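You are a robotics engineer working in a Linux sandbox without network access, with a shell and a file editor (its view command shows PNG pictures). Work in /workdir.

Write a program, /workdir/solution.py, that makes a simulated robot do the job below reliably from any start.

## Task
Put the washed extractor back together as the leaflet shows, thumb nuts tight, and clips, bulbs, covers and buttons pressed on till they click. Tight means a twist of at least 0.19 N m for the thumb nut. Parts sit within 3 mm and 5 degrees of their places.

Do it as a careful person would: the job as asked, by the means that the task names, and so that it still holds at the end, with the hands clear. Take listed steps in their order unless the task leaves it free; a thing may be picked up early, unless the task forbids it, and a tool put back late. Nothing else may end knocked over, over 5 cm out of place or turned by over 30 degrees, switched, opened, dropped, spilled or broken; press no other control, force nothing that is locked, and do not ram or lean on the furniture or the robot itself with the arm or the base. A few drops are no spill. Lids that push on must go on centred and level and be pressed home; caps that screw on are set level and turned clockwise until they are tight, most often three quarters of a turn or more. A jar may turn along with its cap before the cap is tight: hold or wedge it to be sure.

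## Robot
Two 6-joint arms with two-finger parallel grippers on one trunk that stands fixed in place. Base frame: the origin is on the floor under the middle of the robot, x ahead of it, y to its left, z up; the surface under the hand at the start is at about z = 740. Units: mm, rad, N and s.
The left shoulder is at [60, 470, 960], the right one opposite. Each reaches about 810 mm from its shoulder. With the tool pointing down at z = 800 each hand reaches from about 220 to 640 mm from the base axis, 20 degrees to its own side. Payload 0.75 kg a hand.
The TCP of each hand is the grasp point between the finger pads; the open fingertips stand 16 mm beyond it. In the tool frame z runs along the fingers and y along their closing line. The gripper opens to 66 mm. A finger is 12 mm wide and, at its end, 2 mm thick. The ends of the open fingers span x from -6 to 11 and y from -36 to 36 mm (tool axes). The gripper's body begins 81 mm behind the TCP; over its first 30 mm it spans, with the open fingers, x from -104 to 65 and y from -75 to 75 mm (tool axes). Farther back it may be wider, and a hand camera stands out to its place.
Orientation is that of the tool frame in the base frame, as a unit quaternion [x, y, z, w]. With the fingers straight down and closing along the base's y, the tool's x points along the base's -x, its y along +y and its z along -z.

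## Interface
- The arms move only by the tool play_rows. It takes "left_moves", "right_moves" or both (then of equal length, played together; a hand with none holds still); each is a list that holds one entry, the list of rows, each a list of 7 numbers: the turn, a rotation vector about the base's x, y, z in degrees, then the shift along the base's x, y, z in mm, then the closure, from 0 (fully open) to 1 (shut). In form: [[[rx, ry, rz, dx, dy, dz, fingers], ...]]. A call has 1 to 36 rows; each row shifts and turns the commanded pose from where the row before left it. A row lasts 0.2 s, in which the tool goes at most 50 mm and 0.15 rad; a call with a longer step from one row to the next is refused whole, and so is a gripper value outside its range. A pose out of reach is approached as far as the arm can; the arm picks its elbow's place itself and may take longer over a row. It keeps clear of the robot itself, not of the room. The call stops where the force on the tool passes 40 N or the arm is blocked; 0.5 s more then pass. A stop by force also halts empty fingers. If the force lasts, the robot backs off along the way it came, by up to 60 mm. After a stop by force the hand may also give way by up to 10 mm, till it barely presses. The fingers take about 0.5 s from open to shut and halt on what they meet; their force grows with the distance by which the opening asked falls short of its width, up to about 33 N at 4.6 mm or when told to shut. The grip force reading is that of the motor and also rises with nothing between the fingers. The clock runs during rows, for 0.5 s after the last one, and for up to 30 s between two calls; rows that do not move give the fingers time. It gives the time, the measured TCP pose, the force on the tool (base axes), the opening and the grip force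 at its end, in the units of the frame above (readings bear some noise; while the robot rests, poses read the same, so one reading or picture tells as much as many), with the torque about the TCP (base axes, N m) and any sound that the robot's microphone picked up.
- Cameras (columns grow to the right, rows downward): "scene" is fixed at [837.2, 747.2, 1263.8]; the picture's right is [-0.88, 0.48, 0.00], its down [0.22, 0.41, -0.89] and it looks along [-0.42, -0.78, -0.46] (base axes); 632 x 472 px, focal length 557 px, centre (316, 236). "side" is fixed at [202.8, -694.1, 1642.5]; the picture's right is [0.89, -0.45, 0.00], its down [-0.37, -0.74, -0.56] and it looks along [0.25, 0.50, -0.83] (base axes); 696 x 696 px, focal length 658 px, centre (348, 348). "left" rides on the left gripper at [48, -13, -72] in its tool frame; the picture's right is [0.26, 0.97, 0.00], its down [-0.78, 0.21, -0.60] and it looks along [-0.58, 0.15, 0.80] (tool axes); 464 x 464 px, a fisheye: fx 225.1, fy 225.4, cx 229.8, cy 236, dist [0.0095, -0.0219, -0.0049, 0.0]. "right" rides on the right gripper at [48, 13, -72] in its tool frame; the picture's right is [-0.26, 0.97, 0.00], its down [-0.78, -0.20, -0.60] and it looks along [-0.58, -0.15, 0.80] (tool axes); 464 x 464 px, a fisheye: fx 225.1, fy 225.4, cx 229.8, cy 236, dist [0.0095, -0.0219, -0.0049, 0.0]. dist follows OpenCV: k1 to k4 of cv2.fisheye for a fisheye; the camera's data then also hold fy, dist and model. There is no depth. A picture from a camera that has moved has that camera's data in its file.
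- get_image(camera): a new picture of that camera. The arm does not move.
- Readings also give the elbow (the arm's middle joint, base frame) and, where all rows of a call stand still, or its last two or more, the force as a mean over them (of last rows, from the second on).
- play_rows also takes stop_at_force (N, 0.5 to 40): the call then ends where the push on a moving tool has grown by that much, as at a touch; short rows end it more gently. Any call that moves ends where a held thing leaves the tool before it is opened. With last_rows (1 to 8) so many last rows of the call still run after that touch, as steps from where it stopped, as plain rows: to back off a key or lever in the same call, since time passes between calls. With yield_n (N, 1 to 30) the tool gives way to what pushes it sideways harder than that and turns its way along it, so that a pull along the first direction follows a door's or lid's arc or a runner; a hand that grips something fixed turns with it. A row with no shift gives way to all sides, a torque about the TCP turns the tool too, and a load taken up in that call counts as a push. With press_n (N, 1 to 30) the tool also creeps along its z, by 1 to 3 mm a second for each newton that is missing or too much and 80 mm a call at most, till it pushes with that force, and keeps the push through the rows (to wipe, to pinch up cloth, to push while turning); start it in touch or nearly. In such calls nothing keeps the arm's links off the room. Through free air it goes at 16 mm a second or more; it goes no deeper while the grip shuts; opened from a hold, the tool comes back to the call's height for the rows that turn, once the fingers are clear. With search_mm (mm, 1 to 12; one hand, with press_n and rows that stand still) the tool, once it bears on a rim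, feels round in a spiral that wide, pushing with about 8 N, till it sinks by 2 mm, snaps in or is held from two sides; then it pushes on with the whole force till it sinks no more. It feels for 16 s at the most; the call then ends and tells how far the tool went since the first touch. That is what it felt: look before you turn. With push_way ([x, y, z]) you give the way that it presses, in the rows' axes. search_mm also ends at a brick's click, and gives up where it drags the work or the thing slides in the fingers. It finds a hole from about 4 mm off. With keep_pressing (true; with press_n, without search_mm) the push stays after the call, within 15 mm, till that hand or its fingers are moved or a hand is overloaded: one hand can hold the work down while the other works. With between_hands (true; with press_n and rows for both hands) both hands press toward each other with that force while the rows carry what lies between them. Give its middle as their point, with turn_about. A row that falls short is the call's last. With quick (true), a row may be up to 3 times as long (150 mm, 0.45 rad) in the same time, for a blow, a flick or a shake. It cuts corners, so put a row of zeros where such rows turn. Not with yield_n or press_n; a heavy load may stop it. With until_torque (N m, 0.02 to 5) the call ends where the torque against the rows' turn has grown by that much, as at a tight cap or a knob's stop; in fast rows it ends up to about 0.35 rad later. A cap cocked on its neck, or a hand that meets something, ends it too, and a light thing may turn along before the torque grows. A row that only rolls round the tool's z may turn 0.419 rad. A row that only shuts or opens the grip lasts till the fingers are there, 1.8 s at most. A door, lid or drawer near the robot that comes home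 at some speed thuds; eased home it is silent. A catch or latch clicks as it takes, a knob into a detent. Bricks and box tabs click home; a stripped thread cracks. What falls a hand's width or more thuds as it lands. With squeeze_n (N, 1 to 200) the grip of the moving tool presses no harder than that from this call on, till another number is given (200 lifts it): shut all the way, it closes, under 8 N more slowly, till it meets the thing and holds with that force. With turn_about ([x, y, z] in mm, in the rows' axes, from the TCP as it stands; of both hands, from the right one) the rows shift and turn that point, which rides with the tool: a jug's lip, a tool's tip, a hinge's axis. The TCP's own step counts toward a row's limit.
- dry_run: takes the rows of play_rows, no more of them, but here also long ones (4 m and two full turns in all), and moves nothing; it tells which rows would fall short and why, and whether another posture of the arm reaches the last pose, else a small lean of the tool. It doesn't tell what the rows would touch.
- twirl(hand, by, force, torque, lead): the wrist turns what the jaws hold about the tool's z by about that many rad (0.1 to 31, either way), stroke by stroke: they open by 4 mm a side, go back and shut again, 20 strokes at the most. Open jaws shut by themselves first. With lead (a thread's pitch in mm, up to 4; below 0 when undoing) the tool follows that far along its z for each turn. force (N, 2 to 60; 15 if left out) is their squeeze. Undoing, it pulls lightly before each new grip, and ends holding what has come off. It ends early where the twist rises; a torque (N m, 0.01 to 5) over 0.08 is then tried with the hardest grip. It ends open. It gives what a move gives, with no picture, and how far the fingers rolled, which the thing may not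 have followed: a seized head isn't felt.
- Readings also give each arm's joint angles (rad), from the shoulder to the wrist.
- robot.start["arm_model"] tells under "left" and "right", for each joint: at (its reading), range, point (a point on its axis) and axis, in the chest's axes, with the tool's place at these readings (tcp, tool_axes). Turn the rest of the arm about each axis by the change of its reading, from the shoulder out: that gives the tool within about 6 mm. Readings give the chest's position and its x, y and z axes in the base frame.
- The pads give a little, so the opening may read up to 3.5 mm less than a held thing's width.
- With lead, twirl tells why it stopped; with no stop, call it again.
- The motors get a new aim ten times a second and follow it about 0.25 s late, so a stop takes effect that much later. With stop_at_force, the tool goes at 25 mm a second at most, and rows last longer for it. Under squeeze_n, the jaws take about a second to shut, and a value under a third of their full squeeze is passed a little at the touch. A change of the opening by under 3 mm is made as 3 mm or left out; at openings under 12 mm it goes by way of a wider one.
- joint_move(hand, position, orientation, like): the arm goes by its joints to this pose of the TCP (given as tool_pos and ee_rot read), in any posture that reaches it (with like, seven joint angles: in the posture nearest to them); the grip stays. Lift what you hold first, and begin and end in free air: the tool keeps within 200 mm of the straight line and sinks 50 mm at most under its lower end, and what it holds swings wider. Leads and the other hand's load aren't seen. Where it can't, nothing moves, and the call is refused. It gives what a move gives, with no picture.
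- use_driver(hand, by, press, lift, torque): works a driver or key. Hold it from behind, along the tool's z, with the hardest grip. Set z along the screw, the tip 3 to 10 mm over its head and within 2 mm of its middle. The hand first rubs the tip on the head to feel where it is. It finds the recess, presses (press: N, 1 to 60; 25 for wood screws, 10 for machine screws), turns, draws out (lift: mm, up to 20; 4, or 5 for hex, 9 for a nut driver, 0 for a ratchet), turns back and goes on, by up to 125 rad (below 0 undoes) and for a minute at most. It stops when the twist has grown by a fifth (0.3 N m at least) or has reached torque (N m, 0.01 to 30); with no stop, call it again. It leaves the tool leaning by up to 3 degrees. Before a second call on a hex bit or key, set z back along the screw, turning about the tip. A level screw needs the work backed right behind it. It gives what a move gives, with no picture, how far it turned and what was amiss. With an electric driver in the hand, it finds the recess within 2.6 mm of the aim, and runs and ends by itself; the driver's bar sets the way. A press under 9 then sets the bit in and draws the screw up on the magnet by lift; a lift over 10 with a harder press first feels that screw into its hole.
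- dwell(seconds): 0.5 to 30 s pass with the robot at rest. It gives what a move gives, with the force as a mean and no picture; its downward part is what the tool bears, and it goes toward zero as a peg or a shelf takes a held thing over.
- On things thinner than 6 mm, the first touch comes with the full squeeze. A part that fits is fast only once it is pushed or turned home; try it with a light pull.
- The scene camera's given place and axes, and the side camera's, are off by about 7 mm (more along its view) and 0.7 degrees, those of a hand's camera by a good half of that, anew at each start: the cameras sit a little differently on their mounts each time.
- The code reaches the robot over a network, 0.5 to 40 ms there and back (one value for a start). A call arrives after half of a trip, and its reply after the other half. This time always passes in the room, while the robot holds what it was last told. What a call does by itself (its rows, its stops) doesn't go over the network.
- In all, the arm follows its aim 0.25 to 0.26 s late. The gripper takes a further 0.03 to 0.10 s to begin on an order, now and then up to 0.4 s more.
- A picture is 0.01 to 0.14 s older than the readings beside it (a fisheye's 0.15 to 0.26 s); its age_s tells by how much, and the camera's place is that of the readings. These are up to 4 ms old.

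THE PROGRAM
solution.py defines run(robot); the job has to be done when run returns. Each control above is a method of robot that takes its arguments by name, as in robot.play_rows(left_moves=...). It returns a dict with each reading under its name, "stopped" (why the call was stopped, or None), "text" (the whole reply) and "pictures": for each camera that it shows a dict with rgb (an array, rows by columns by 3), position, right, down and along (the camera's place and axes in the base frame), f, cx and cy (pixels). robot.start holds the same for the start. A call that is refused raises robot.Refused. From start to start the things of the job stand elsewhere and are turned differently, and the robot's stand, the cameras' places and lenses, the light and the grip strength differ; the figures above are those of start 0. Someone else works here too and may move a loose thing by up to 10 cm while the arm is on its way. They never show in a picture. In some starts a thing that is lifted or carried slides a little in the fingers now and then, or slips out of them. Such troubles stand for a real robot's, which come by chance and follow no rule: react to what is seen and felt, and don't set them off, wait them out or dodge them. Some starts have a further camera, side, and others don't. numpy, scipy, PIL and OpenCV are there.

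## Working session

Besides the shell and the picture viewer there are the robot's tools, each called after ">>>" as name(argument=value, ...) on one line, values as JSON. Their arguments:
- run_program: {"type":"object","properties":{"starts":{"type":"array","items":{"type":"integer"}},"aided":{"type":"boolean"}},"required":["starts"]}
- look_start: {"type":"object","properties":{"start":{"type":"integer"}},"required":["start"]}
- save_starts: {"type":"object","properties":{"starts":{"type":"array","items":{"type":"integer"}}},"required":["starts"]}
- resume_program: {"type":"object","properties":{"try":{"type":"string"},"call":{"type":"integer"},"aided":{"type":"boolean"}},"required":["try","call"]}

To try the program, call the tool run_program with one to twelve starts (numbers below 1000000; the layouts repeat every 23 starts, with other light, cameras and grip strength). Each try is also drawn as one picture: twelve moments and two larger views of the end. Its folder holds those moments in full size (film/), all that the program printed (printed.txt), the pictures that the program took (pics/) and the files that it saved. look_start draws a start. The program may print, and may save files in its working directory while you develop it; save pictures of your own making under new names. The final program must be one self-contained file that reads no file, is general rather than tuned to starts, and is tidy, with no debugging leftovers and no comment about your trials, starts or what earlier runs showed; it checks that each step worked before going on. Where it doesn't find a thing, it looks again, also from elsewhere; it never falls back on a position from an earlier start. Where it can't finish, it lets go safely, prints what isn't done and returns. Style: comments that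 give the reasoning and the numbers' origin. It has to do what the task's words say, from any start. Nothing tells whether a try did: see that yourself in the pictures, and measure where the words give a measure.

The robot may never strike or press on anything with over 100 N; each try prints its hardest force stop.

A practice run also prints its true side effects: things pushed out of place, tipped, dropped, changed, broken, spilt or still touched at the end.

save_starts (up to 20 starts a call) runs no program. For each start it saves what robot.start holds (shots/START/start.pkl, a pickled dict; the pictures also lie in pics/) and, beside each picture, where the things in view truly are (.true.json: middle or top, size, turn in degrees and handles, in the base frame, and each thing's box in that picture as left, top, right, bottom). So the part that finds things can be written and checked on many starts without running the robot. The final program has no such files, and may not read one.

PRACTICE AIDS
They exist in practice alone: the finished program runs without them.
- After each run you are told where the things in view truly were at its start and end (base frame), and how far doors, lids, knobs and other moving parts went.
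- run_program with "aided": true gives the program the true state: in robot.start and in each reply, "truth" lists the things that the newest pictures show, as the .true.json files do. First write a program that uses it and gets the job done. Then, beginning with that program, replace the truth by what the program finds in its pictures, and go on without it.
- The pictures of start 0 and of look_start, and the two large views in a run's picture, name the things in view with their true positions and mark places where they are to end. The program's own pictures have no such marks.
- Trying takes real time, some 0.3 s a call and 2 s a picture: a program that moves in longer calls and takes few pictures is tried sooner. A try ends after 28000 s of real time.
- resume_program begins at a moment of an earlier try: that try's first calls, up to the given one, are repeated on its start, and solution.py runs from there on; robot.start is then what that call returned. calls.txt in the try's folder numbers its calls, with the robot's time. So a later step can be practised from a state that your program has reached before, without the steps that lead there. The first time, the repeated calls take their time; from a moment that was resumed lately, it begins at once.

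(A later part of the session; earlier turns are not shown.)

```bash
cd /workdir && cat src/10_geometry.py src/40_arm.py
```

```text
import copy
import dataclasses
import functools
import itertools

import cv2
import numpy as np
from scipy.optimize import least_squares
from scipy.spatial.transform import Rotation

# ----------------------------------------------------------------------------------------------
# Poses (4 x 4, mm) and the arm's kinematics
# ----------------------------------------------------------------------------------------------

DEG = np.pi / 180
UP = np.array([0.0, 0.0, 1.0])


def rot_x(a):
    c, s = np.cos(a), np.sin(a)
    return np.array([[1, 0, 0], [0, c, -s], [0, s, c]])


def rot_y(a):
    c, s = np.cos(a), np.sin(a)
    return np.array([[c, 0, s], [0, 1, 0], [-s, 0, c]])


def rot_z(a):
    c, s = np.cos(a), np.sin(a)
    return np.array([[c, -s, 0], [s, c, 0], [0, 0, 1]])


def to_rotvec(R):
    return Rotation.from_matrix(R).as_rotvec()


def from_rotvec(v):
    return cv2.Rodrigues(np.array(v, float))[0]


def pose(R=None, p=(0, 0, 0)):
    T = np.eye(4)
    T[:3, 3] = p
    if R is not None:
        T[:3, :3] = R
    return T


def inverse(T):
    return pose(T[:3, :3].T, -T[:3, :3].T @ T[:3, 3])


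def apply(T, points):
    return np.asarray(points, float) @ T[:3, :3].T + T[:3, 3]


def shifted(T, d):
    return pose(T[:3, :3], T[:3, 3] + d)


def raised(T, height):
    return shifted(T, height * UP)


def turned(T, R, about):
    """T after the base-frame rotation R about a point."""
    return pose(R @ T[:3, :3], about + R @ (T[:3, 3] - about))


def small(x):
    """The pose of a shift and a rotation vector."""
    return pose(from_rotvec(x[3:]), x[:3])


def gap(A, B):
    """Shift and rotation vector from A to B, in A's own axes."""
    D = inverse(A) @ B
    return np.r_[D[:3, 3], to_rotvec(D[:3, :3])]


def norm(v):
    return float(np.linalg.norm(v))


def wrap(a, period=2 * np.pi):
    return (a + period / 2) % period - period / 2


def yaw_of(T):
    return np.arctan2(T[1, 0], T[0, 0])


def lean_of(T):
    return np.arccos(np.clip(T[2, 2], -1, 1))


def tool_axes(heading, tilt):
    """Closing line level; the fingers point down and, by tilt, toward the heading."""
    return rot_z(heading) @ rot_y(np.pi - tilt)


def toward(heading):
    return np.array([np.cos(heading), np.sin(heading), 0.0])


def heading_of(T):
    return np.arctan2(-T[0, 1], T[1, 1])


class Kinematics:
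    """Waist, shoulder, elbow and a roll-pitch-roll wrist; all sizes from the robot's arm_model."""

    def __init__(self, model, chest):
        real = [0, 1, 3, 4, 5, 6]  # the third of the seven listed joints does not move
        points, at = np.array(model["point"]) + chest, np.array(model["at"])
        self.limits = np.array(model["range"])[real]
        self.shoulder = points[1]
        self.sense = np.sign(model["axis"][0][2])  # one arm is the mirror image of the other
        upper = points[3] - points[1]
        self.upper, self.fore = norm(upper), norm(points[5] - points[3])
        self.hand = norm(model["tcp"] + chest - points[5])
        out = rot_z(self.sense * at[0])[:, 0]
        self.bend = np.arctan2(upper @ out, upper[2]) - at[1]  # the upper arm is cranked

    def links(self, q):
        """The tool's pose, the joints' axes and a point on each."""
        s = self.sense
        waist = rot_z(s * q[0])
        elbow = self.shoulder + waist @ rot_y(q[1] + self.bend)[:, 2] * self.upper
        fore = waist @ rot_y(q[1] + q[2])
        wrist = elbow + fore[:, 2] * self.fore
        rolled = fore @ rot_z(s * q[3])
        R = rolled @ rot_y(q[4]) @ rot_z(s * q[5])
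        axes = [s * UP, waist[:, 1], waist[:, 1], s * fore[:, 2], rolled[:, 1], s * R[:, 2]]
        points = [self.shoulder, self.shoulder, elbow, wrist, wrist, wrist]
        return pose(R, wrist + R[:, 2] * self.hand), np.array(axes), np.array(points)

    def forward(self, q):
        return self.links(q)[0]

    def jacobian(self, q, point):
        _, axes, points = self.links(q)
        return np.vstack([np.cross(axes, point - points).T, axes.T])

    def wrist(self, T):
        return T[..., :3, 3] - T[..., :3, 2] * self.hand - self.shoulder

    def bearing(self, p):
        return np.arctan2(p[1] - self.shoulder[1], p[0] - self.shoulder[0])

    def solve(self, T):
        """Joint angles with the elbow up, for a pose or a stack of them. A pose too far away gives
        the stretched arm."""
        (x, y, z), a, b, s = self.wrist(T).T, self.upper, self.fore, self.sense
        bearing = np.arctan2(y, x)
        elbow = np.arccos(np.clip((x * x + y * y + z * z - a * a - b * b) / (2 * a * b), -1, 1))
        lift = np.arctan2(np.hypot(x, y), z) - np.arctan2(b * np.sin(elbow), a + b * np.cos(elbow))
        cb, sb, cp, sp = np.cos(bearing), np.sin(bearing), np.cos(lift + elbow), np.sin(lift + elbow)
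        forearm = np.array([[cb * cp, sb * cp, -sp], [-sb, cb, 0 * cb], [cb * sp, sb * sp, cp]])
        M = np.einsum("ij...,...jk->ik...", forearm, T[..., :3, :3])
        return np.array([s * bearing, lift - self.bend, elbow + self.bend, s * np.arctan2(M[1, 2], M[0, 2]),
                         np.arccos(np.clip(M[2, 2], -1, 1)), s * np.arctan2(M[2, 1], -M[2, 0])]).T

    def reach_left(self, T):
        """How many mm farther out the wrist could go: till the arm is stretched or, low down, till
        the shoulder is at its end (a degree of it is worth 3 mm there)."""
        return np.minimum(self.upper + self.fore - 3 - np.linalg.norm(self.wrist(T), axis=-1),
                          3 * ((self.limits[1, 1] - self.solve(T).T[1]) / DEG - 1.5))

    def spare(self, T):
        """The reach left; below 0 for a pose to keep out of. Near a straight wrist the arm flips
        it, and the last joint needs room to turn."""
        q = self.solve(T).T / DEG
        return np.where((14 < q[4]) & (q[4] < 118) & (abs(q[3]) < 115) & (abs(q[5]) < 167) & (q[2] < 170), self.reach_left(T), -1.0)

    def straight(self, A, B, step=25.0):
        """Poses along a line from A to B, without A."""
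        d, w = B[:3, 3] - A[:3, 3], to_rotvec(B[:3, :3] @ A[:3, :3].T)
        n = int(max(norm(d) / step, norm(w) / 0.1)) + 1
        return [pose(from_rotvec(w * t) @ A[:3, :3], A[:3, 3] + d * t) for t in np.arange(1, n + 1) / n]

    def swing(self, A, B):
        """Poses from A to B, without A, with the wrist going round the shoulder. Such a way stays
        in reach, keeps a held part level and never winds the last joint past its end."""
        ends, tilts = [], []
        for T in (A, B):
            w = self.wrist(T)
            bearing = np.arctan2(w[1], w[0])
            ends.append(np.array([np.hypot(w[0], w[1]), w[2], bearing, wrap(heading_of(T) - bearing)]))
            tilts.append(rot_z(-heading_of(T)) @ T[:3, :3])
        change, tip = ends[1] - ends[0], to_rotvec(tilts[1] @ tilts[0].T)
        turn = np.hypot(change[2] + change[3], norm(tip))
        length = norm([change[0], change[1], change[2] * max(ends[0][0], ends[1][0])]) + self.hand * norm(tip)
        n, out = int(max(length / 35, turn / 0.12)) + 1, []
        for t in np.arange(1, n + 1) / n:
            r, z, bearing, roll = ends[0] + t * change
            R = rot_z(bearing + roll) @ from_rotvec(tip * t) @ tilts[0]
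            out.append(pose(R, self.shoulder + [r * np.cos(bearing), r * np.sin(bearing), z] + R[:, 2] * self.hand))
        return out

# ----------------------------------------------------------------------------------------------
# One arm: readings, pictures and motion
# ----------------------------------------------------------------------------------------------

FULL_OPENING = 66.0
PAD = np.array([4.0, 0.0, 12.0])  # the point of the tool that is brought onto a part's axis
SQUEEZE = 30  # N, a little under the gripper's full force
STIFFNESS = 1000 * np.array([43, 265, 227, 10.4, 37, 10.4])  # of the joints in N mm a radian, from how a pushing tool gives way
# A finger in the tool frame, y counted outward from its pad: two convex pieces, and three edges
# of its outline with the background on their left. Measured in the hand cameras' pictures.
BLADE = np.array([(-0.8, 0, 16), (9, 0, 16), (9, 2, 16), (-0.8, 2, 16), (-21, 6, -40), (18, 23, -30), (18, 5, -30),
                  (-29, 10, -64), (14, 28, -52)])
KNUCKLE = np.array([(x, y, z) for y in (6, 28) for x, z in ((20, -37), (25, -43), (27, -49), (15, -78), (-27, -75))])
FINGER_EDGES = np.vstack([line((-15.1, 4.0, -23.2), (-0.8, 0, 16), 2.5), line((-0.8, 0, 16), (9, 0, 16), 1),
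                          line((9, 2, 16), (14.5, 14.3, -11.6), 2.5)])


def both_fingers(points, opening):
    one = points + [0, opening / 2, 0]
    return one, one * [1, -1, 1]


class Arm:
    def __init__(self, robot, name):
        self.robot, self.name, self.side = robot, name, 1 if name == "left" else -1
        start = robot.start
        self.kin = Kinematics(start["arm_model"][name], np.array(start["chest position"]).round())
        self.offsets = np.zeros(6)  # true joint angles less the read ones
        self.slack = np.zeros(6)  # where in its dead band each joint's command stands
        self.load = np.zeros(6)  # how much farther it stands, to make the tool push
        self.closure, self.sounds = 0.0, ""
        self.failed = []  # tool poses at which something went wrong
        self.cast = np.ones(3, np.float32)
        heading = self.side * 5 * DEG  # parked high over its own side, out of the other arm's way
        self.parking = pose(tool_axes(heading, 0), self.kin.shoulder + 330 * toward(heading) + 30 * UP)
        self.read(start)
        self.given_mount = inverse(self.kin.forward(self.q)) @ Picture(start["pictures"][name]).given
        self.mount = self.given_mount.copy()  # the camera's true pose in the tool frame

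    def read(self, reply):
        name = self.name
        self.q = self.kin.solve(pose(Rotation.from_quat(reply[name + "_ee_rot"]).as_matrix(), reply[name + "_tool_pos"]))
        self.width = reply[name + "_width"]
        self.force = np.array(reply[name + "_wrist_force"])
        self.reply = reply
        self.sounds += "".join(text for text in reply["text"].splitlines() if text.startswith("heard"))

    @property
    def pose(self):
        return self.kin.forward(self.q + self.offsets)

    # ---- pictures

    def look(self):
        self.read(self.robot.dwell(seconds=0.6))  # a picture is up to 0.26 s old, and the arm creeps on after a move
        return self.develop(Picture(self.robot.get_image(camera=self.name)["pictures"][self.name]))

    def develop(self, picture, margin=2):
        """Give a picture its true pose and strike out the fingers, with a margin in pixels."""
        if not hasattr(picture, "q"):
            picture.q, picture.width = self.kin.solve(picture.given @ inverse(self.given_mount)), self.width
        picture.tool = self.kin.forward(picture.q + self.offsets)
        picture.pose, picture.cast = picture.tool @ self.mount, self.cast
        covered = np.zeros_like(picture.disc)
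        covered[415:] = 1  # the gripper's rail
        for piece in (*both_fingers(BLADE, picture.width), *both_fingers(KNUCKLE, picture.width)):
            P = apply(inverse(self.mount), piece)
            P = P[cv2.convexHull((P[:, :2] / np.maximum(P[:, 2:], 1)).astype(np.float32), returnPoints=False)[:, 0]]
            border = np.linspace(P, np.roll(P, -1, 0), 6, endpoint=False, axis=1).reshape(-1, 3)
            cv2.fillPoly(covered, [np.round(picture.project(border)).astype(np.int32)], 1)
        picture.free = picture.disc & (1 - cv2.dilate(covered, np.ones((2 * margin + 1,) * 2, np.uint8)))
        return picture

    def fit_fingers(self, pictures):
        """Where the open fingers stand before the camera. In the mean of many pictures they alone
        stay sharp. The mount is off by some millimetres, but hardly turned."""
        view, mean = copy.copy(pictures[0]), np.mean([p.pale() for p in pictures], 0)
        view.pose, view.free = self.given_mount, view.disc
        one = FINGER_EDGES + [0, view.width / 2, 0, 0, 0, 0]
        edges = [(np.vstack([one, one * [1, -1, 1, -1, 1, -1]]), mean)]
        fits = [Fit(view, pose(p=shift), lambda T: edges, (14, 10, 7, 5, 3, 2, 2), pose(), [5] * 3 + [0.2 * DEG] * 3)
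                for shift in np.vstack([np.zeros(3), 5 * np.eye(3), -5 * np.eye(3)])]
        return max(fits, key=lambda fit: fit.support)

    # ---- motion

    def play(self, rows, **options):
        self.read(self.robot.play_rows(**{self.name + "_moves": [rows]}, **options))
        return self.reply

    def still(self, count):
        return [[0, 0, 0, 0, 0, 0, self.closure]] * count

    def rows(self, A, B):
        shift, turn = B[:3, 3] - A[:3, 3], to_rotvec(B[:3, :3] @ A[:3, :3].T)
        n = int(max(norm(shift) / 49, norm(turn) / 0.148)) + 1  # a row may go 50 mm and 0.15 rad
        return [[*(turn / DEG / n).tolist(), *(shift / n).tolist(), self.closure]] * n

    def dead_band(self):
        """Half the angle by which a joint's command can move before friction lets the joint
        follow, as slow ramps show it; the shoulder's grows with its load."""
        reach = norm(self.kin.wrist(self.pose)[:2])
        return np.array([0.25, np.interp(reach, (300, 560), (0.55, 0.85)), 0.25, 0.06, 0.06, 0.2]) * DEG

    def drive(self, goals, rest=1, forces=None, **options):
        """Take the arm through true joint angles, pushing with a force at each if any is given;
        tells whether it got through. Each joint's command runs ahead of the joint by its dead
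        band, so that the joint turns round when the path does; that of a joint which is to stay
        goes to the middle of the band, where small errors don't move it."""
        band, start, q, slack, rows = self.dead_band(), self.q, self.q + self.load, self.slack, []
        if forces is not None:
            goals = [goal + self.kin.jacobian(goal, apply(self.kin.forward(goal), PAD))[:3].T @ force / STIFFNESS for goal, force in zip(goals, forces)]
        command = self.kin.forward(q + slack)
        for goal in np.array(goals) - self.offsets:
            slack = np.where(np.abs(goal - q) > 0.05 * DEG, np.sign(goal - q) * np.maximum(band, slack * np.sign(goal - q)), 0.6 * slack)
            q, target = goal, self.kin.forward(goal + slack)
            rows += self.rows(command, target)
            command = target
        rows += self.still(rest)
        for first in range(0, len(rows), 36):
            if self.play(rows[first:first + 36], **options)["stopped"]:
                self.slack = self.load = np.zeros(6)  # after a stop the command is the measured pose
                return False
        self.load = (q - self.q) * (forces is not None)
        stuck = (np.abs(self.q - start) < 0.12 * DEG) & (forces is None)
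        self.slack = np.where(stuck, np.clip(slack + q - self.q, -2 * band, 2 * band), np.clip(slack, -band, band))
        return True

    def follow(self, path, **options):
        return self.drive([self.kin.solve(T) for T in path], **options)

    def line(self, T, step=25.0, **options):
        return self.follow(self.kin.straight(self.pose, T, step), **options)

    def swing(self, T, **options):
        return self.follow(self.kin.swing(self.pose, T), **options)

    def steer(self, T, point, **options):
        """A short move that brings a point of the tool to where it would be at T. The waist and
        the shoulder stick most, so the wrist takes up small errors by leaning a little."""
        now = self.pose
        rise = (apply(T, point) - apply(now, point))[2]
        base = raised(now, rise) if abs(rise) > 1.5 else now
        error = np.r_[apply(T, point) - apply(base, point), to_rotvec(T[:3, :3] @ base[:3, :3].T)]
        if norm(error[:3]) > 4 or norm(error[3:]) > 2 * DEG:
            return self.line(T, 12, **options)
        q = self.kin.solve(base)
        weights = 1 / np.array([0.25, 0.25, 0.7, 1.2 * DEG, 1.2 * DEG, 0.5 * DEG])
        ease = np.array([0.15, 0.3 if abs(rise) > 3 else 0.1, 0.5, 2, 2, 1]) * DEG
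        A = weights[:, None] * self.kin.jacobian(q, apply(base, point)) * ease
        step = ease * np.linalg.solve(A.T @ A + np.eye(6), A.T @ (weights * error))
        return self.drive(np.linspace(self.q + self.offsets, q + step, int(abs(rise) / 10) + 2)[1:], **options)

    def settle(self, T, point, within=1.0, tries=4):
        """Correct by the readings until the point is within so many mm sideways, twice that in height."""
        for _ in range(tries):
            near = norm((apply(T, point) - apply(self.pose, point)) * [1, 1, 0.5]) < within and norm(gap(self.pose, T)[3:]) < 1.5 * DEG
            if near or not self.steer(T, point):
                break

    def press(self, force):
        """Push straight down with so many N. Merely aiming lower would also push sideways, as hard
        as downward when the hand leans."""
        self.drive([self.q + self.offsets] * 8, 3, np.linspace(0, -force * UP, 9)[1:])

    def relax(self):
        """Stop pushing, or the hand would drop when it opens. The joints' friction keeps a few N up."""
        self.play(self.rows(self.kin.forward(self.q + self.slack + self.load), self.kin.forward(self.q)) + self.still(1))
        self.slack = self.load = np.zeros(6)

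    def feel(self, span):
        """Push down lightly, feeling round for a hole within so many mm."""
        if not self.play(self.still(5), press_n=8, push_way=[0, 0, -1], search_mm=span)["stopped"]:
            self.play(self.still(5), press_n=1, push_way=[0, 0, -1])
        self.slack = self.load = np.zeros(6)

    def preset(self, opening):
        """The opening for the moves to come."""
        self.closure = float(np.clip(1 - opening / FULL_OPENING, 0, 1))

    def open(self, opening, rest=3):
        self.preset(opening)
        self.play(self.still(rest))

    def shut(self, squeeze=SQUEEZE):
        self.preset(0)
        self.play(self.still(4), squeeze_n=squeeze)

    def within_reach(self, T, spare=24):
        """T, drawn toward the shoulder as far as needed."""
        while self.kin.reach_left(T) < spare:
            T = shifted(T, -4 * toward(self.kin.bearing(T[:3, 3])))
        return T

    def park(self):
        if norm(gap(self.pose, self.parking)[:3]) > 40:
            self.swing(self.parking)


def calibrate(arms, views, fingers, body):
    """Joint offsets, camera mounts and the body's pose that explain the views, each an arm, a
    picture and the body's pose in the camera. The spreads are what the readings are off by."""
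    noise = np.array([0.6] * 3 + [0.15 * DEG] * 3)
    spread = np.array([1, 1, 1, 2.5, 2.5, 2.5]) * DEG
    units = np.array([1, 1, 1, DEG, DEG, DEG])

    def adopt(x):
        for arm, own in zip(arms, x[4:].reshape(2, 12)):
            arm.offsets = own[:6] * spread
            arm.mount = inverse(fingers[arm].pose @ small(own[6:] * units)) @ arm.given_mount
        return pose(rot_z(yaw_of(body) + x[3] * DEG), [*(body[:2, 3] + x[:2]), TABLE + BODY_HEIGHT + x[2]])

    def misfit(x):
        back = inverse(adopt(x))
        out = [gap(inverse(M), back @ arm.kin.forward(p.q + arm.offsets) @ arm.mount) / noise for arm, p, M in views]
        for arm, own in zip(arms, x[4:].reshape(2, 12)):
            out += [own[:6], (own[6:] * units) @ np.linalg.cholesky(fingers[arm].information)]
        return np.concatenate(out + [x[:4] / [50, 50, 3, 10]])

    return adopt(least_squares(misfit, np.zeros(28), loss="soft_l1", f_scale=2).x)
```

```bash
cd /workdir && cat src/75_steps.py src/80_carry.py src/90_job.py
```

```text
# ----------------------------------------------------------------------------------------------
# The leaflet's steps
# ----------------------------------------------------------------------------------------------

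class Seat:
    """Where a part belongs in the body's frame, and the heights of its foot: it meets what guides
    it at `mouth`, its own weight takes it down to `rest`, and it ends at `depth`. A part that is
    well guided may be let go higher by one of the `lifts`."""

    def __init__(self, kind, place, mouth, rest, depth=None, lifts=(0,)):
        self.kind, self.place, self.mouth, self.rest, self.lifts = kind, np.array(place), mouth, rest, lifts
        self.depth = rest if depth is None else depth

    def at(self, z):
        return pose(p=(*self.place, z))


STEPS = [[Seat(IMPELLER, FAN, 0, -36, lifts=(0, 8, 16))],
         [Seat(NUT, FAN, -6, -12.5, -18.5)],
         [Seat(GUARD, FAN, 14, 0)],
         [Seat(NUT, stud, 14, 9, 3) for stud in STUDS],
         [Seat(CHARCOAL, well, 0, -32.5, lifts=(0, 10, 20)) for well in WELLS],
         [Seat(GREASE, well, 0, -7) for well in WELLS],
         [Seat(CLIP, peg, 11, 1, 0) for peg in PEGS],
         [Seat(BULB, socket, 9, 1, 0) for socket in SOCKETS],
         [Seat(COVER, socket, 6, 1, 0) for socket in SOCKETS],
         [Seat(CUP, POCKET, 0, -18)],
         *([Seat(BUTTONS[colour], disc, 11, 1, 0)] for colour, disc in DISCS.items())]
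CLICKING = (CLIP, BULB, COVER, *BUTTONS.values())


# ----------------------------------------------------------------------------------------------
# Handling one part
# ----------------------------------------------------------------------------------------------

class Setback(Exception):
    """Something didn't work out; the hands are empty and the step can be planned anew."""


class GiveUp(Exception):
    """The job can't be finished."""


class Carry:
    """One move of a part: picked up, brought along, and set down or put into its seat."""

    def __init__(self, job, part, move):
        self.job, self.scene, self.part, self.kind = job, job.scene, part, part.kind
        self.move, self.arm, self.seat = move, move.arm, move.seat
        self.body = job.scene.body  # as this arm sees it, which makes up for the errors of its readings
        self.hold = None  # the part's pose in the tool frame

    # ---- taking

    def find(self):
        """Look for the loose part where it was last seen, and round about."""
        part, picture, things = self.part, self.arm.look(), self.scene.things(self.part)
        seen = fit_resting(picture, self.kind, part.pose, things, (10, 6, 4, 3, 2))
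        if seen.merit < 0.6:
            others = [p for p in self.scene.loose if p is not part and p.kind is self.kind]
            near = [s for s in detect(picture, [self.kind], part.middle, 160, things) if not any(overlap(s, p) for p in others)]
            seen = max([seen, *near], key=lambda s: s.merit)
        before, now = part.pose, aligned(self.kind, seen.pose, part.pose)
        note(self.arm, picture, "find", (self.kind, seen.pose), merit=seen.merit, moved=gap(before, now))
        if seen.merit < 0.35:
            self.arm.failed.append(self.move.pick.tool)
            self.job.lose(part, part.middle, "isn't where it was")
        part.pose = now
        if norm(gap(before, now) * [1, 1, 1, 60, 60, 60]) > 12:
            raise Setback(f"the {self.kind.name} has moved")

    def pick(self):
        arm, part, grip = self.arm, self.part, self.move.pick
        aim = inverse(part.pose) @ grip.tool
        arm.preset(grip.opening)
        self.job.travel(arm, raised(grip.tool, 75))
        self.find()
        arm.line(raised(part.pose @ aim, 28))
        arm.settle(raised(part.pose @ aim, 28), PAD, 3.0, 1)
        self.find()
        self.close_on(part.pose @ aim)
        self.taken_at = arm.pose
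        arm.line(raised(arm.pose, 26))
        self.check_hold()

    def take_again(self):
        """Grip the part where it stands in its seat."""
        arm, grip = self.arm, self.move.pick
        aim = inverse(self.part.pose) @ grip.tool
        arm.preset(grip.opening)
        self.job.travel(arm, raised(grip.tool, 35))
        self.inspect(self.seat.rest)
        arm.steer(raised(self.part.pose @ aim, 15), PAD)
        self.close_on(self.part.pose @ aim)

    def close_on(self, tool):
        arm, grip = self.arm, self.move.pick
        arm.steer(tool, PAD)
        arm.settle(tool, PAD, 1.0, 3)
        straightened = turned(self.part.pose, rot_z(grip.askew), apply(tool, PAD))
        self.hold = inverse(tool) @ straightened
        self.hold[[0, 2], 3] = (inverse(arm.pose) @ straightened)[[0, 2], 3]  # the pads centre it along y
        missed = norm(apply(tool, PAD) - apply(arm.pose, PAD))
        if missed < 5:
            arm.shut()
        note(arm, None, "grip", off=gap(tool, arm.pose), missed=missed, width=arm.width, want=grip.width, force=arm.reply[arm.name + "_grip_force"])
        if missed >= 5 or not -5 < arm.width - grip.width < 2:  # the pads give by up to 3.5 mm
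            arm.failed.append(grip.tool)
            self.let_go(grip.opening)
            raise Setback(f"no good grip on the {self.kind.name}")

    def check_hold(self):
        if self.arm.width < 0.5 * self.move.pick.width:
            self.job.lose(self.part, apply(self.arm.pose, PAD), "slipped out")

    def let_go(self, opening):
        self.arm.open(opening)
        self.arm.line(raised(self.arm.pose, 35))

    # ---- carrying

    def bring(self, tool):
        self.job.travel(self.arm, tool, apply(self.hold, self.kind.rims[::3, :3]), self.part)
        self.check_hold()

    def look(self):
        """The part's pose in the fingers and the body's, from one picture. The part can slide
        between the pads and pivot about their closing line, but hardly otherwise."""
        picture, kind = self.arm.look(), self.kind
        guess, edges = picture.tool @ self.hold, kind.edges(picture, (), kind not in (COVER, GUARD, GREASE))
        fit = Fit(picture, guess, edges, (6, 4, 3, 2, 2), guess, [2, 0.7, 2, 0.7 * DEG, 1.5 * DEG, 1 * DEG], picture.tool[:3, :3])
        seen = inverse(picture.tool) @ fit.pose
        note(self.arm, picture, "sight", (kind, fit.pose), held=fit.support, slid=np.r_[(seen - self.hold)[:3, 3], to_rotvec(seen[:3, :3] @ self.hold[:3, :3].T)], w=self.arm.width)
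        self.hold = seen
        if self.seat:
            self.body = self.job.see_body(picture, [(kind.solids, fit.pose)] + self.scene.covers(self.part))

    def set_down(self, tool, goal, opening):
        """Leave the part at a resting place."""
        arm, middle = self.arm, (0, 0, self.kind.height / 2)
        self.bring(raised(tool, 30))
        self.look()
        tool = shifted(tool, apply(goal, middle) - apply(tool @ self.hold, middle))
        arm.steer(raised(tool, 8), PAD)
        arm.steer(raised(tool, -1), PAD)
        arm.settle(raised(tool, -1), PAD, 1.5, 1)
        note(arm, None, "rest", off=gap(tool, arm.pose))
        self.check_hold()
        self.part.pose = shifted(goal, (apply(arm.pose @ self.hold, middle) - apply(goal, middle)) * [1, 1, 0])
        self.let_go(opening)

    # ---- fitting

    def tool_at(self, z):
        return aligned(self.kind, self.body @ self.seat.at(z), self.move.place.tool @ self.hold) @ inverse(self.hold)

    def offset(self):
        """The foot's offset from the seat's axis and its height over the top face, by the readings."""
        return (inverse(self.body @ self.seat.at(0)) @ self.arm.pose @ self.hold)[:3, 3]

    def aim(self, z, within=None, tries=0):
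        self.arm.steer(self.tool_at(z), self.hold[:3, 3])
        self.arm.settle(self.tool_at(z), self.hold[:3, 3], within, tries)
        self.check_hold()

    def lower(self, depth):
        """Go down step by step, steering; gives the height at which the part stops."""
        z = self.offset()[2]
        while z > depth + 1.5:
            before = z
            self.aim(max(z - 8, depth - 2))
            z = self.offset()[2]
            note(self.arm, None, "lower", at=self.offset())
            if z > before - 1.5:
                break
        return z

    def offer(self):
        """From over the seat, put the part in; tells whether it went in."""
        arm, seat = self.arm, self.seat
        depth = seat.rest + self.move.place.lift
        self.aim(seat.mouth + 13, 2.0, 2)
        self.look()
        self.aim(seat.mouth + 3, 0.8, 4)
        note(arm, None, "offered", at=self.offset())
        if self.lower(depth) > depth + 2:
            arm.press(8, search=3)
            arm.ease()
            self.check_hold()
            note(arm, None, "searched", at=self.offset())
            if self.offset()[2] < seat.mouth - 3:
                self.lower(depth)
        off = self.offset()
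        return -4 < off[2] - depth < 2.5 and norm(off[:2]) < 4.5

    def insert(self):
        self.bring(self.tool_at(self.seat.mouth + 30))
        self.look()
        self.arm.sounds = ""
        if not any(self.offer() for _ in range(3)):
            self.arm.failed.append(self.move.place.tool)
            return False
        return True

    @property
    def clicked(self):
        return self.arm.sounds.rfind("snap") > self.arm.sounds.rfind("pop")

    def press_home(self):
        """Push fits take up to 30 N."""
        for force in (25, 30):
            if not self.clicked:
                self.arm.press(force)
                note(self.arm, None, "pressed", at=self.offset(), F=self.arm.force, w=self.arm.width)
        self.arm.ease()

    def inspect(self, z):
        """See the part in its seat, at about this height; gives its offset as offset() does."""
        picture, kind, seat = self.arm.look(), self.kind, self.seat
        self.body = self.job.see_body(picture, [(kind.solids, self.body @ seat.at(z))] + self.scene.covers(self.part))
        guess = self.body @ seat.at(z)
        edges = kind.edges(picture, [(BODY, self.body)] if z >= 0 else [], kind not in (COVER, GUARD, GREASE))
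        fit = Fit(picture, guess, edges, (10, 6, 4, 3, 2), guess, [0.5, 0.5, 5, 0.01, 0.01, 0.02])
        off = (inverse(self.body @ seat.at(0)) @ fit.pose)[:3, 3]
        note(self.arm, picture, "inspect", (kind, fit.pose), self.body, at=off, want=float(z), sup=fit.support, truth=guess)
        self.part.pose = guess
        return off


class Screwing(Carry):
    """Turning a thumb nut down, stroke by stroke. Its thread has a pitch of 1 mm."""

    def __init__(self, job, nut, sweep, seat):
        super().__init__(job, nut, Move(sweep.arm, Grip(0, None, 0), Grip(0, None, 0), None, seat))
        self.sweep, self.z, self.heading = sweep, seat.rest, sweep.high
        self.hold = inverse(grasp(NUT, 0, sweep.tilt))

    def tool(self, heading, z):
        return pose(rot_z(heading * DEG), apply(self.body, (*self.seat.place, z))) @ inverse(self.hold)

    def turn_to(self, heading, push=0.0):
        count = int(abs(heading - self.heading) / 8) + 2
        self.arm.follow([self.tool(h, self.z - push) for h in np.linspace(self.heading, heading, count)[1:]])
        self.heading = heading

    def stroke(self, high, low):
        """Clockwise from one heading to another; gives the twist that is left at the end."""
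        arm = self.arm
        self.turn_to(high)
        arm.settle(self.tool(high, self.z), PAD, 0.8, 2)
        before = self.offset()
        arm.shut()
        start = self.twist()
        self.z = max(self.seat.depth, self.z - (high - low) / 360)
        self.turn_to(low, 1.5)
        note(arm, None, "stroke", by=high - low, before=before, after=self.offset(), start=start, twist=self.twist(), F=arm.force, w=arm.width, truth=self.part.pose)
        arm.open(Sweep.OPENING, 2)

    def twist(self):
        arm = self.arm
        lever = (arm.pose[:3, 3] - apply(self.body, (*self.seat.place, 0))) / 1000
        return arm.reply[arm.name + "_wrist_torque"][2] + np.cross(lever, arm.force)[2]

    def tighten(self):
        arm, sweep, seat = self.arm, self.sweep, self.seat
        arm.preset(Sweep.OPENING)
        self.job.travel(arm, raised(self.tool(sweep.high, self.z), 35))
        self.inspect(self.z)
        arm.steer(raised(self.tool(sweep.high, self.z), 15), PAD)
        arm.steer(self.tool(sweep.high, self.z), PAD)
        middle, done = (sweep.high + sweep.low) / 2, 0.0
        while done < 7 * 360:
            half = min(sweep.high - middle, max(22.5, (5.6 * 360 - done) / 2))
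            self.stroke(middle + half, middle - half)
            if (done + 2 * half) // 500 > done // 500:
                self.inspect(self.z)
            done += 2 * half
        self.let_go(Sweep.OPENING)
        self.inspect(seat.depth)


# ----------------------------------------------------------------------------------------------
# The job
# ----------------------------------------------------------------------------------------------

CRUISE = TABLE + BODY_HEIGHT + 62  # over the lamp covers, with room for the arm's sag
NO_LOAD = np.zeros((0, 3))


def route(arm, goal, points, obstacles):
    """Up, across over everything and down again; nearer to the shoulder if the leaflet is in the way."""
    def lifted(T, back=0):
        T = shifted(T, -back * toward(arm.kin.bearing(T[:3, 3])))
        return arm.within_reach(raised(T, max(0, CRUISE - apply(T, points)[:, 2].min())), 2)

    def upright(T):
        return lifted(pose(tool_axes(heading_of(T), 0), arm.kin.shoulder + arm.kin.wrist(T) - arm.kin.hand * UP))

    best, start = None, arm.pose
    for straighten, back in itertools.product((False, True), (0, 50, 110, 180)):
        ends = [lifted(start, back), lifted(goal, back)]
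        stops = [lifted(start), ends[0], *map(upright, ends[:2 * straighten]), ends[1], lifted(goal)]
        across = [lifted(T) for A, B in zip(stops, stops[1:]) if norm(gap(A, B)) > 0.01 for T in arm.kin.swing(A, B)]
        flaws = sum((arm.kin.solve(T)[4] < 10 * DEG) + (obstacles.room(apply(T, points), 12) < 0) for T in across)
        if best is None or flaws < best[0]:
            best = flaws, arm.kin.straight(start, stops[0], 35) + across + arm.kin.straight(stops[-1], goal, 35)
        if not flaws:
            break
    return best[1]


class Job:
    def __init__(self, robot):
        self.robot, self.scene = robot, None
        self.arms = [Arm(robot, name) for name in ("left", "right")]
        self.to_do = [list(seats) for seats in STEPS]
        self.lost_at = None

    # ---- moving about

    def travel(self, arm, goal, load=NO_LOAD, skip=None):
        for other in self.arms:
            if other is not arm and norm(gap(other.pose, other.parking)[:3]) > 40:
                self.travel(other, other.parking)
        points = np.vstack([hand_cloud(max(round(arm.width), 30))[0], load])
        arm.follow(route(arm, arm.within_reach(goal, 0), points, self.scene.obstacles(skip)))

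    # ---- looking

    def look_round(self):
        body = locate_body(self.arms, self.robot)
        if body is None:
            raise GiveUp("the extractor isn't to be seen")
        pictures, body = survey(self.arms, body)
        leaflet = find_leaflet(pictures, body)
        things = [(BODY, body), (LEAFLET, leaflet)]
        self.scene = Scene(body, leaflet, Ground(pictures, things))
        self.scene.loose = pool([s for picture in pictures for s in look_at_all(picture, COUNTS, things)], COUNTS)

    def see_body(self, picture, things):
        """The body's pose in a picture. It may have been pushed along, so the scene follows."""
        scene = self.scene
        fit = fit_body(picture, scene.body, [3] * 3 + [0.4 * DEG] * 3, (7, 4, 3, 2, 2), things)
        if fit.support < 0.55:
            wide = search_body(picture, [scene.body], things)
            fit = wide if wide.support > fit.support + 0.15 else fit
        off = gap(scene.body, fit.pose)
        note(None, None, "body", sup=fit.support, n=fit.count, off=off)
        if fit.support > 0.6:
            scene.body = scene.body @ small(0.5 * off * [1, 1, 0, 0, 0, 1])
        return fit.pose

    def lose(self, part, place, how):
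        self.scene.loose.remove(part)
        self.lost_at = place
        raise Setback(f"the {part.kind.name} {how}")

    def search(self):
        """Look for the missing parts from spot to spot, first where one was lost."""
        scene = self.scene
        centre = scene.body[:3, 3] if self.lost_at is None else self.lost_at
        spots = sorted(level_grid((330, -560), (640, 561), TABLE + 150, 140).reshape(-1, 3), key=lambda p: norm((p - centre)[:2]))
        for spot in [np.array([*centre[:2], TABLE + 150])] + spots:
            if not scene.missing():
                return
            arm = min(self.arms, key=lambda arm: norm(spot - arm.kin.shoulder))
            arm.preset(FULL_OPENING)
            tilt = np.interp(norm((spot - arm.kin.shoulder)[:2]), (500, 700), (0, 25)) * DEG
            self.travel(arm, arm.within_reach(pose(tool_axes(arm.kin.bearing(spot), tilt), spot)))
            picture = arm.look()
            found = pool(look_at_all(picture, scene.missing(), scene.things()), scene.missing(), scene.loose)
            note(arm, picture, "search", found and (found[0].kind, found[0].pose), found=[(s.kind.name, s.pose[:3, 3].round().tolist(), round(float(s.merit), 2)) for s in found])
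            scene.loose += found

    # ---- working

    def advance(self, seats):
        """One move toward filling these seats."""
        if self.scene.missing():
            self.search()
        chosen = choose(self.scene, self.arms, seats)
        if not chosen:
            raise GiveUp(f"no {seats[0].kind.name} is in sight and in reach")
        part, move = chosen
        note(move.arm, None, "MOVE", (part.kind, None), at=part.pose[:3, 3], tilts=np.array([tilt_of(move.pick.tool), tilt_of(move.place.tool)]), cost=move.cost, to="seat" if move.seat else move.goal[:3, 3])
        carry, home = Carry(self, part, move), part.pose
        carry.pick()
        if not move.seat:
            return carry.set_down(move.place.tool, move.goal, move.place.opening)
        if not carry.insert():
            carry.set_down(carry.taken_at, part.pose, move.pick.opening)
            raise Setback(f"the {part.kind.name} doesn't go in")
        self.make_fast(carry)
        self.scene.loose.remove(part)
        self.scene.fitted.append(Sighting(part.kind, move.seat.at(move.seat.depth), 1.0))
        seats.remove(move.seat)

    def make_fast(self, carry):
        """Press home or tighten a part that is in its seat, let go of it and look at it."""
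        part, seat = carry.part, carry.seat
        for attempt in range(4):
            if part.kind in CLICKING and (attempt or part.kind is not BULB):
                carry.press_home()
            carry.let_go(carry.move.place.opening)
            carry.inspect(seat.rest)
            if part.kind not in CLICKING or carry.clicked:
                break
            move = second_grip(self.scene, self.arms, part, seat)
            if not move or attempt == 3:
                raise GiveUp(f"the {part.kind.name} doesn't click")
            note(move.arm, None, "AGAIN", tilt=tilt_of(move.pick.tool))
            carry = Carry(self, part, move)
            carry.arm.sounds = ""
            carry.take_again()
            if attempt:
                carry.arm.failed.append(move.pick.tool)
                carry.insert()
        if part.kind is NUT:
            sweep = best_sweep(self.scene, self.arms, part, seat)
            if not sweep:
                raise GiveUp("there is no room to turn the thumb nut")
            note(sweep.arm, None, "SWEEP", tilt=sweep.tilt, by=sweep.high - sweep.low, cost=sweep.cost)
            Screwing(self, part, sweep, seat).tighten()

    def fill(self, seats):
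        for _ in range(8 * len(seats)):
            try:
                self.advance(seats)
            except Setback as reason:
                print("trying again:", reason)
                note(None, None, "SETBACK", why=reason)
            if not seats:
                return
        raise GiveUp(f"too many setbacks with the {seats[0].kind.name}")

    def stand_clear(self):
        for arm in self.arms:
            if self.scene:
                self.travel(arm, arm.parking)


def run(robot):
    job = Job(robot)
    try:
        job.look_round()
        for seats in job.to_do:
            job.fill(seats)
        print("the extractor is together")
    except GiveUp as reason:
        print(f"stopped: {reason}; not done:", ", ".join(seat.kind.name for seats in job.to_do for seat in seats))
    job.stand_clear()
```

```bash
cd /workdir && cat src/65_scene.py src/70_plan.py
```

```text
# ----------------------------------------------------------------------------------------------
# What stands where
# ----------------------------------------------------------------------------------------------

LEAFLET = [Box(40, 200, 0, 308, x=40)]  # leaning back by 26 degrees, with its prop behind it
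TRAY = Box(173, 118, 0, 14, corner=10)
TRAY_HOLLOW = Box(170, 115, 0, 99, corner=7)
STAND = [Cylinder(12, 0, 9)]
HOLES = [Cylinder(54.4, -36, 99, *FAN), Box(31.8, 18.9, -18, 99, *POCKET)] + [Box(36, 57, -33, 99, *well) for well in WELLS]
FITTINGS = ([Cylinder(3, 0, 14, *p) for p in STUDS] + [Cylinder(3, 0, 11, *p) for p in (*PEGS, *DISCS.values())]
            + [Cylinder(r, 0, h, *p) for p in SOCKETS for r, h in ((10.5, 9), (17.5, 4))])


def find_leaflet(pictures, body):
    """Its foot is a light line against its own shadow, some way behind the body."""
    x, y, yaw = (a.reshape(-1, 1, 1) for a in np.meshgrid(np.arange(150, 330, 4), np.arange(-80, 81, 40), np.arange(-24, 25, 2) * DEG))
    back = np.concatenate([np.cos(yaw), np.sin(yaw), 0 * yaw], 2)
    foot = np.concatenate([body[0, 3] + x, body[1, 3] + y, TABLE + 0 * x], 2)
    P = (foot + np.linspace(-195, 195, 14)[:, None] * np.cross(UP, back)).reshape(-1, 3)
    step, total, count = 4 * np.repeat(back[:, 0], 14, 0), np.zeros(len(P)), np.zeros(len(P))
    for picture in pictures:
        if norm(picture.pose[:2, 3] - body[:2, 3]) < 250:
            pale, shown = np.log(picture.pale() + 15), picture.sees(P, [(BODY, body)])
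            behind, before = (picture.sample(pale, picture.pixels(P + s * step)) for s in (1, -1))
            total, count = total + shown * np.clip(behind - before, -0.2, 0.2), count + shown
    best = (total / (count + 1)).reshape(-1, 14).sum(1).argmax()
    return pose(rot_z(yaw[best, 0, 0]) @ rot_y(26 * DEG), foot[best, 0])


def fit_tray(pictures, guess, things):
    """The mean of its poses in the pictures taken over it, each weighed by what it tells."""
    information, pull = np.eye(6), np.zeros(6)
    for picture in pictures:
        if norm(picture.pose[:2, 3] - guess[:2, 3]) < 250:
            E = outline([TRAY], [], apply(inverse(guess), picture.pose[:3, 3]))
            edges = [(E[picture.unhidden(apply(guess, E[:, :3]), things)], TEAL)]
            fit = Fit(picture, guess, lambda T: edges, (12, 8, 5, 3, 2), guess, [10, 10, 1.5, 0.3 * DEG, 0.3 * DEG, 3 * DEG])
            if fit.support > 0.6:
                information, pull = information + fit.information, pull + fit.information @ gap(guess, fit.pose)
    return guess @ small(np.linalg.solve(information, pull) * [1, 1, 0, 0, 0, 1])


class Ground:
    """The table seen from above, each spot from the picture that shows it best: the trays, the
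    small stands on them, and where it is flat."""
    STEP = 4.0

    def __init__(self, pictures, things, parts):
        self.grid = level_grid((180, -760), (860, 760), TABLE + TRAY_FLOOR, self.STEP)
        P = self.grid.reshape(-1, 3)
        blur, colour = np.full(len(P), np.inf), np.zeros((len(P), 3), np.float32)
        for picture in pictures:
            d = picture.pose[:3, 3] - P
            own = (d * d).sum(1) / d[:, 2]
            better = np.flatnonzero(own < blur)
            better = better[picture.sees(P[better], things)]
            blur[better], colour[better] = own[better], picture.sample(picture.raw, picture.pixels(P[better])) / picture.cast
        red, green, blue = cv2.split(cv2.blur(colour.reshape(self.grid.shape), (2, 2)) + 1)
        teal = (green > 1.11 * red) & (np.abs(blue / green - 1.03) < 0.1) & (green > 60)
        grey = (np.abs(red / green - 1) < 0.06) & (np.abs(blue / green - 1) < 0.09) & (green > 60) & (green < 185)
        self.trays = []
        for border in cv2.findContours(cv2.morphologyEx(teal.astype(np.uint8), cv2.MORPH_OPEN, np.ones((2, 2))), cv2.RETR_EXTERNAL, cv2.CHAIN_APPROX_SIMPLE)[0]:
            middle, size, turn = cv2.minAreaRect(border)
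            if np.all(np.abs(np.sort(size)[::-1] * self.STEP / 2 - TRAY.half) < 30):
                guess = pose(rot_z((turn + 90 * (size[0] < size[1])) * DEG), [*(P[0, :2] + np.array(middle) * self.STEP), TABLE])
                self.trays.append(fit_tray(pictures, guess, things))
        floor = np.where(grey.ravel(), TABLE, np.nan)
        for T in self.trays:
            off = TRAY.beside(apply(inverse(T), P))
            floor[off < 8] = np.nan
            floor[off < -8] = TABLE + TRAY_FLOOR
        self.floor = floor.reshape(teal.shape)
        self.stands = self.find_stands(teal, green, parts)

    def find_stands(self, teal, lightness, parts):
        """Dark spots on the trays that are no parts."""
        on_tray = self.floor > TABLE
        spots = on_tray & (lightness > 5) & (lightness < 0.62 * np.median(lightness[teal])) if on_tray.any() else on_tray
        _, _, sizes, middles = cv2.connectedComponentsWithStats(spots.astype(np.uint8))
        found = self.grid[0, 0] + self.STEP * np.c_[middles, np.zeros(len(middles))][1:][sizes[1:, cv2.CC_STAT_AREA] >= 7]
        return [spot for spot in found if all(distance(p.kind.solids, apply(inverse(p.pose), [spot]))[0] > 8 for p in parts)]

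    def floor_at(self, P):
        column, row = np.round((P[:, :2] - self.grid[0, 0, :2]) / self.STEP).astype(int).T
        return self.floor[row.clip(0, self.floor.shape[0] - 1), column.clip(0, self.floor.shape[1] - 1)]


def look_at_all(picture, kinds, things):
    """Sightings in the middle of a picture, their merits lowered where they are far or seen aslant."""
    eye, ray = picture.pose[:3, 3], picture.pose[:3, :3] @ picture.ray((232, 140))
    sightings = detect(picture, kinds, eye + ray * (TABLE - eye[2]) / min(ray[2], -0.6), 260, things)
    for sighting in sightings:
        d = eye - sighting.middle
        sighting.merit *= min(1, 300 / norm(d)) * min(1, 1.2 * d[2] / norm(d))
    return sightings


def overlap(a, b):
    """Whether two sightings claim the same room."""
    big, little = sorted((a, b), key=lambda s: -s.kind.radius)
    inner = apply(inverse(big.pose), little.middle[None])
    return distance(big.kind.solids[:1], inner * [1, 1, 0] + big.kind.solids[0].high * UP)[0] < 0.6 * little.kind.radius


def pool(sightings, wanted, known=()):
    """The likeliest parts, so many of each kind. A sighting gains by others that agree with it."""
    def worth(sighting):
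        same = sorted((s.merit for s in sightings if s.kind is sighting.kind and norm(s.middle - sighting.middle) < 7), reverse=True)
        return sighting.merit + 0.15 * sum(same[:3]) + 0.15 * (sighting.kind.radius > 40)

    found = []
    for sighting in sorted((s for s in sightings if s.merit > 0.4), key=worth, reverse=True):
        if sum(s.kind is sighting.kind for s in found) < wanted.get(sighting.kind, 0) and not any(overlap(sighting, s) for s in (*found, *known)):
            found.append(sighting)
    return found


# ----------------------------------------------------------------------------------------------
# Grips, and the room that they need
# ----------------------------------------------------------------------------------------------

TILTS = (0, 8, 15, 21, 27, 32, 36, 40, 44, 48, 52, -10, -20, -28, -35)
STEEP = (40, 45, 50, 55, 60, -40, -45)  # a lying bulb is stood up by leaning the hand the other way
BULB_GRIP = 18.5  # the pads' middle over its foot
ALL_ROUND = range(0, 360, 15)
# How a standing part is gripped: the lowest fingertip's height over its foot, and the width
# between the pads for each heading of the hand in the part's frame.
TAB = {90: 8, 270: 8, 0: 39, 180: 39}
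GRIPS = {kind: (tip, width if isinstance(width, dict) else dict.fromkeys(ALL_ROUND, width)) for kind, tip, width in (
    (IMPELLER, 7, 22), (GUARD, 8, 22), (CHARCOAL, 12, TAB), (GREASE, 10, {90: 8, 270: 8, 0: 44, 180: 44}), (CUP, 22, {0: 33, 180: 33}),
    (NUT, 4, 24.6), (CLIP, 8, 15.6), (BULB, 14, 16), (COVER, 15, 43), *((b, 7, 20) for b in BUTTONS.values()))}
HOLLOWS = {IMPELLER: [Cylinder(41, 3, 99)]}
ROBOT_BASE = [Box(180, 700, 0, 880)]  # the hand is kept out of this by the arm's own control


def edge_points(corners, pairs, step):
    return np.vstack([np.linspace(corners[a], corners[b], int(norm(corners[a] - corners[b]) / step) + 2) for a, b in pairs])


def box_points(low, high, step):
    axes = [np.linspace(a, b, int((b - a) / step) + 2) for a, b in zip(low, high)]
    return np.stack(np.meshgrid(*axes), -1).reshape(-1, 3)


FINGER_POINTS = np.vstack([edge_points(BLADE, ((0, 1), (2, 3), (0, 4), (1, 6), (2, 5), (3, 7), (5, 8)), 6), KNUCKLE])
# The gripper's body fills its given bounds only as a cross: the rail, a housing, the camera.
HAND_POINTS = np.vstack([box_points((-24, -75, -111), (24, 75, -77), 14), box_points((-104, -24, -130), (-45, 24, -91), 14),
                         *(np.linspace((x, -25, z), (x, 25, z), 7) for x, z in ((45, -75), (56, -68), (66, -77), (58, -90)))])


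@functools.cache
def hand_cloud(opening):
    """Points on the gripper, and the room that each should have: more the farther it is from the tips."""
    points = np.vstack([*both_fingers(FINGER_POINTS, opening), HAND_POINTS])
    return points, 1.5 + 0.04 * np.linalg.norm(points - [4, 0, 16], axis=1).clip(0, 100) * (points[:, 2] < 8)


def tilt_of(T):
    """In degrees; above 0 the camera is on the hand's lower side."""
    return np.degrees(np.arctan2(-T[..., 2, 0], -T[..., 2, 2]))


@functools.cache
def grasp(kind, heading, tilt):
    """The tool's pose in the frame of a standing part."""
    R = tool_axes(heading * DEG, tilt * DEG)
    drop = -((BLADE[:2] - PAD) @ R[2]).min()
    return pose(R, (GRIPS[kind][0] + drop if kind is not BULB else BULB_GRIP) * UP - R @ PAD)


@dataclasses.dataclass
class Grip:
    """A tool pose on a part. Two grips have the same key if the part sits alike in the fingers.
    Askew, the pads turn the part as they close; lift is how far over its place it is let go."""
    key: object
    tool: np.ndarray
    width: float
    cost: float = 0.0
    askew: float = 0.0
    lift: float = 0.0
    opening: float = None


@functools.cache
def standing_grips(kind, lifts):
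    """Every way to have a standing part in the hand, in its frame."""
    out = []
    for (heading, width), lift in itertools.product(GRIPS[kind][1].items(), lifts):
        ends = kind in (CHARCOAL, GREASE) and heading % 180 == 0  # a tab's ends give a poor hold on its turn
        for tilt in TILTS if kind is not BULB else {*TILTS, *STEEP}:
            out.append(Grip((tilt, heading % 180) if kind.period else tilt, raised(grasp(kind, heading, tilt), lift), width, 12 * ends + lift, lift=lift))
    return out


@functools.cache
def lying_grips(kind, picking):
    """Every way to have a lying part in the hand, in a level frame at its foot with x toward its
    top. Only a square hold by its sides serves to stand it up; any other can bring it nearer."""
    def grip(key, heading, tilt, along, width, askew):
        R = tool_axes((heading + askew) * DEG, tilt * DEG)
        return Grip(key, pose(R, (along, 0, 0) - R @ PAD), width, 1.5 * abs(askew) + 15 * (width > 2 * kind.radius), askew * DEG)

    out = []
    for askew in (0, 15, -15, 30, -30, 45, -45) if picking else (0,):
        for heading, tilt in itertools.product((0, 180), TILTS):
            out.append(grip((tilt, heading), heading, tilt, BULB_GRIP, 2 * kind.radius, askew))
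            out += [grip((tilt, heading + 90), heading + 90, tilt, kind.height / 2, kind.height, askew)] if abs(askew) < 20 else []
        out += [grip(key, 180 * (key < 0), key - 90 * np.sign(key), BULB_GRIP, 2 * kind.radius, askew) for key in STEEP if abs(askew) < 20]
    return out


class Obstacles:
    """Things for the hand to keep clear of: each its solids, the hollows in them and its pose."""

    def __init__(self, things):
        self.things = [(solids, hollows, inverse(T)) for solids, hollows, T in things]
        corners = [apply(T, bounds(tuple(solids))) for solids, _, T in things]
        self.low, self.high = np.array([c.min(0) for c in corners]), np.array([c.max(0) for c in corners])

    def room(self, P, wanted, cap=0.0):
        """How much more room than wanted the tightest of the points has, up to a cap; any value
        below zero if it has less."""
        wanted, columns = np.broadcast_to(wanted, len(P)), np.ascontiguousarray(P.T)
        least = min(cap, 3 * (columns[2] - TABLE - wanted).min() + 2)
        low, high = self.low - wanted.max() - cap, self.high + wanted.max() + cap
        for i in np.flatnonzero(((low < columns.max(1)) & (high > columns.min(1))).all(1)):
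            near = ((columns > low[i, :, None]) & (columns < high[i, :, None])).all(0)
            if least >= 0 and near.any():
                solids, hollows, back = self.things[i]
                inside = apply(back, P[near])
                d = distance(solids, inside)
                least = min(least, ((np.maximum(d, -distance(hollows, inside)) if hollows else d) - wanted[near]).min())
        return least


@functools.cache
def bounds(solids):
    """The corners of a box round some solids."""
    P = np.vstack([s.rim(z)[:, :3] for s in solids for z in (s.low, s.high)])
    return np.array(list(itertools.product(*zip(P.min(0), P.max(0)))))


def strain(arm, tools):
    """What each of a stack of tool poses costs by the arm's posture, also 25 mm higher, and by what
    went wrong near it; infinite if it can't be taken."""
    spare = np.minimum(arm.kin.spare(tools), arm.kin.spare(pose(p=25 * UP) @ tools))
    q, tilt = arm.kin.solve(tools).T / DEG, tilt_of(tools)
    grazing = np.maximum(0, tilt - 27)  # the camera then sees the work nearly edge on
    cost = (abs(tilt) + grazing + 0.6 * np.maximum(0, 40 - spare) + 6 * np.maximum(0, 10 - spare) + 0.04 * abs(q[5]) + 0.05 * abs(q[3])
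            + 0.5 * np.maximum(0, 28 - q[4]))
    for failed in arm.failed:
        cost += 60 * (np.linalg.norm((tools - failed) * [64, 64, 64, 1], axis=(1, 2)) < 35)  # 35 mm or 22 degrees
    return np.where(spare < 0, np.inf, cost)


def tightness(obstacles, grip):
    """What a grip costs by what stands round it and over it, and the opening to come and go with."""
    width = grip.width / np.cos(grip.askew) + 14 * abs(np.tan(grip.askew))
    for play, share, cost in ((14, 1.0, 0), (8, 0.4, 60)):  # with a poorer margin where it has to be
        opening = min(FULL_OPENING, round(width + play))
        points, wanted = hand_cloud(opening)
        least = obstacles.room(apply(grip.tool, points), share * wanted, 8)
        if least >= 0:
            least = obstacles.room(apply(raised(grip.tool, 30), points), share * wanted, least)
        if least >= 0:
            return cost + 3 * (8 - least), opening
    return np.inf, None


class Options:
    """An arm's grips on a part at one pose, by key. The costly check for room is made on demand."""

    def __init__(self, arm, kind, T, obstacles, picking=False, lifts=(0,), weight=1.0):
        self.obstacles, self.by_key, self.checked = obstacles, {}, {}
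        if is_lying(T):
            grips, T = lying_grips(kind, picking), pose(rot_z(np.arctan2(T[1, 2], T[0, 2])), T[:3, 3])
        else:
            grips = standing_grips(kind, lifts)
        tools = T @ np.array([grip.tool for grip in grips])
        for grip, tool, cost in zip(grips, tools, strain(arm, tools)):
            if cost < np.inf:
                self.by_key.setdefault(grip.key, []).append(dataclasses.replace(grip, tool=tool, cost=weight * (grip.cost + cost)))
        self.rank()

    def rank(self):
        for some in self.by_key.values():
            some.sort(key=lambda grip: grip.cost)
        self.bound = {key: some[0].cost for key, some in self.by_key.items()}

    def best(self, key):
        if key not in self.checked:
            best = None
            for grip in self.by_key[key]:
                if best and grip.cost >= best.cost:
                    break
                more, grip.opening = tightness(self.obstacles, grip)
                grip.cost += more
                best = cheapest([best, grip]) if grip.opening else best
            self.checked[key] = best
        return self.checked[key]

    def easiest(self):
        best = None
        for key in sorted(self.bound, key=self.bound.get):
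            if not best or self.bound[key] < best.cost:
                best = cheapest([best, self.best(key)])
        return best


def cheapest(things):
    return min(filter(None, things), key=lambda thing: thing.cost, default=None)


def cost_of(thing):
    return thing.cost if thing else np.inf


def easiest(options):
    """The cost of the easiest of all arms' grips."""
    return cost_of(cheapest(own.easiest() for own in options.values()))
```

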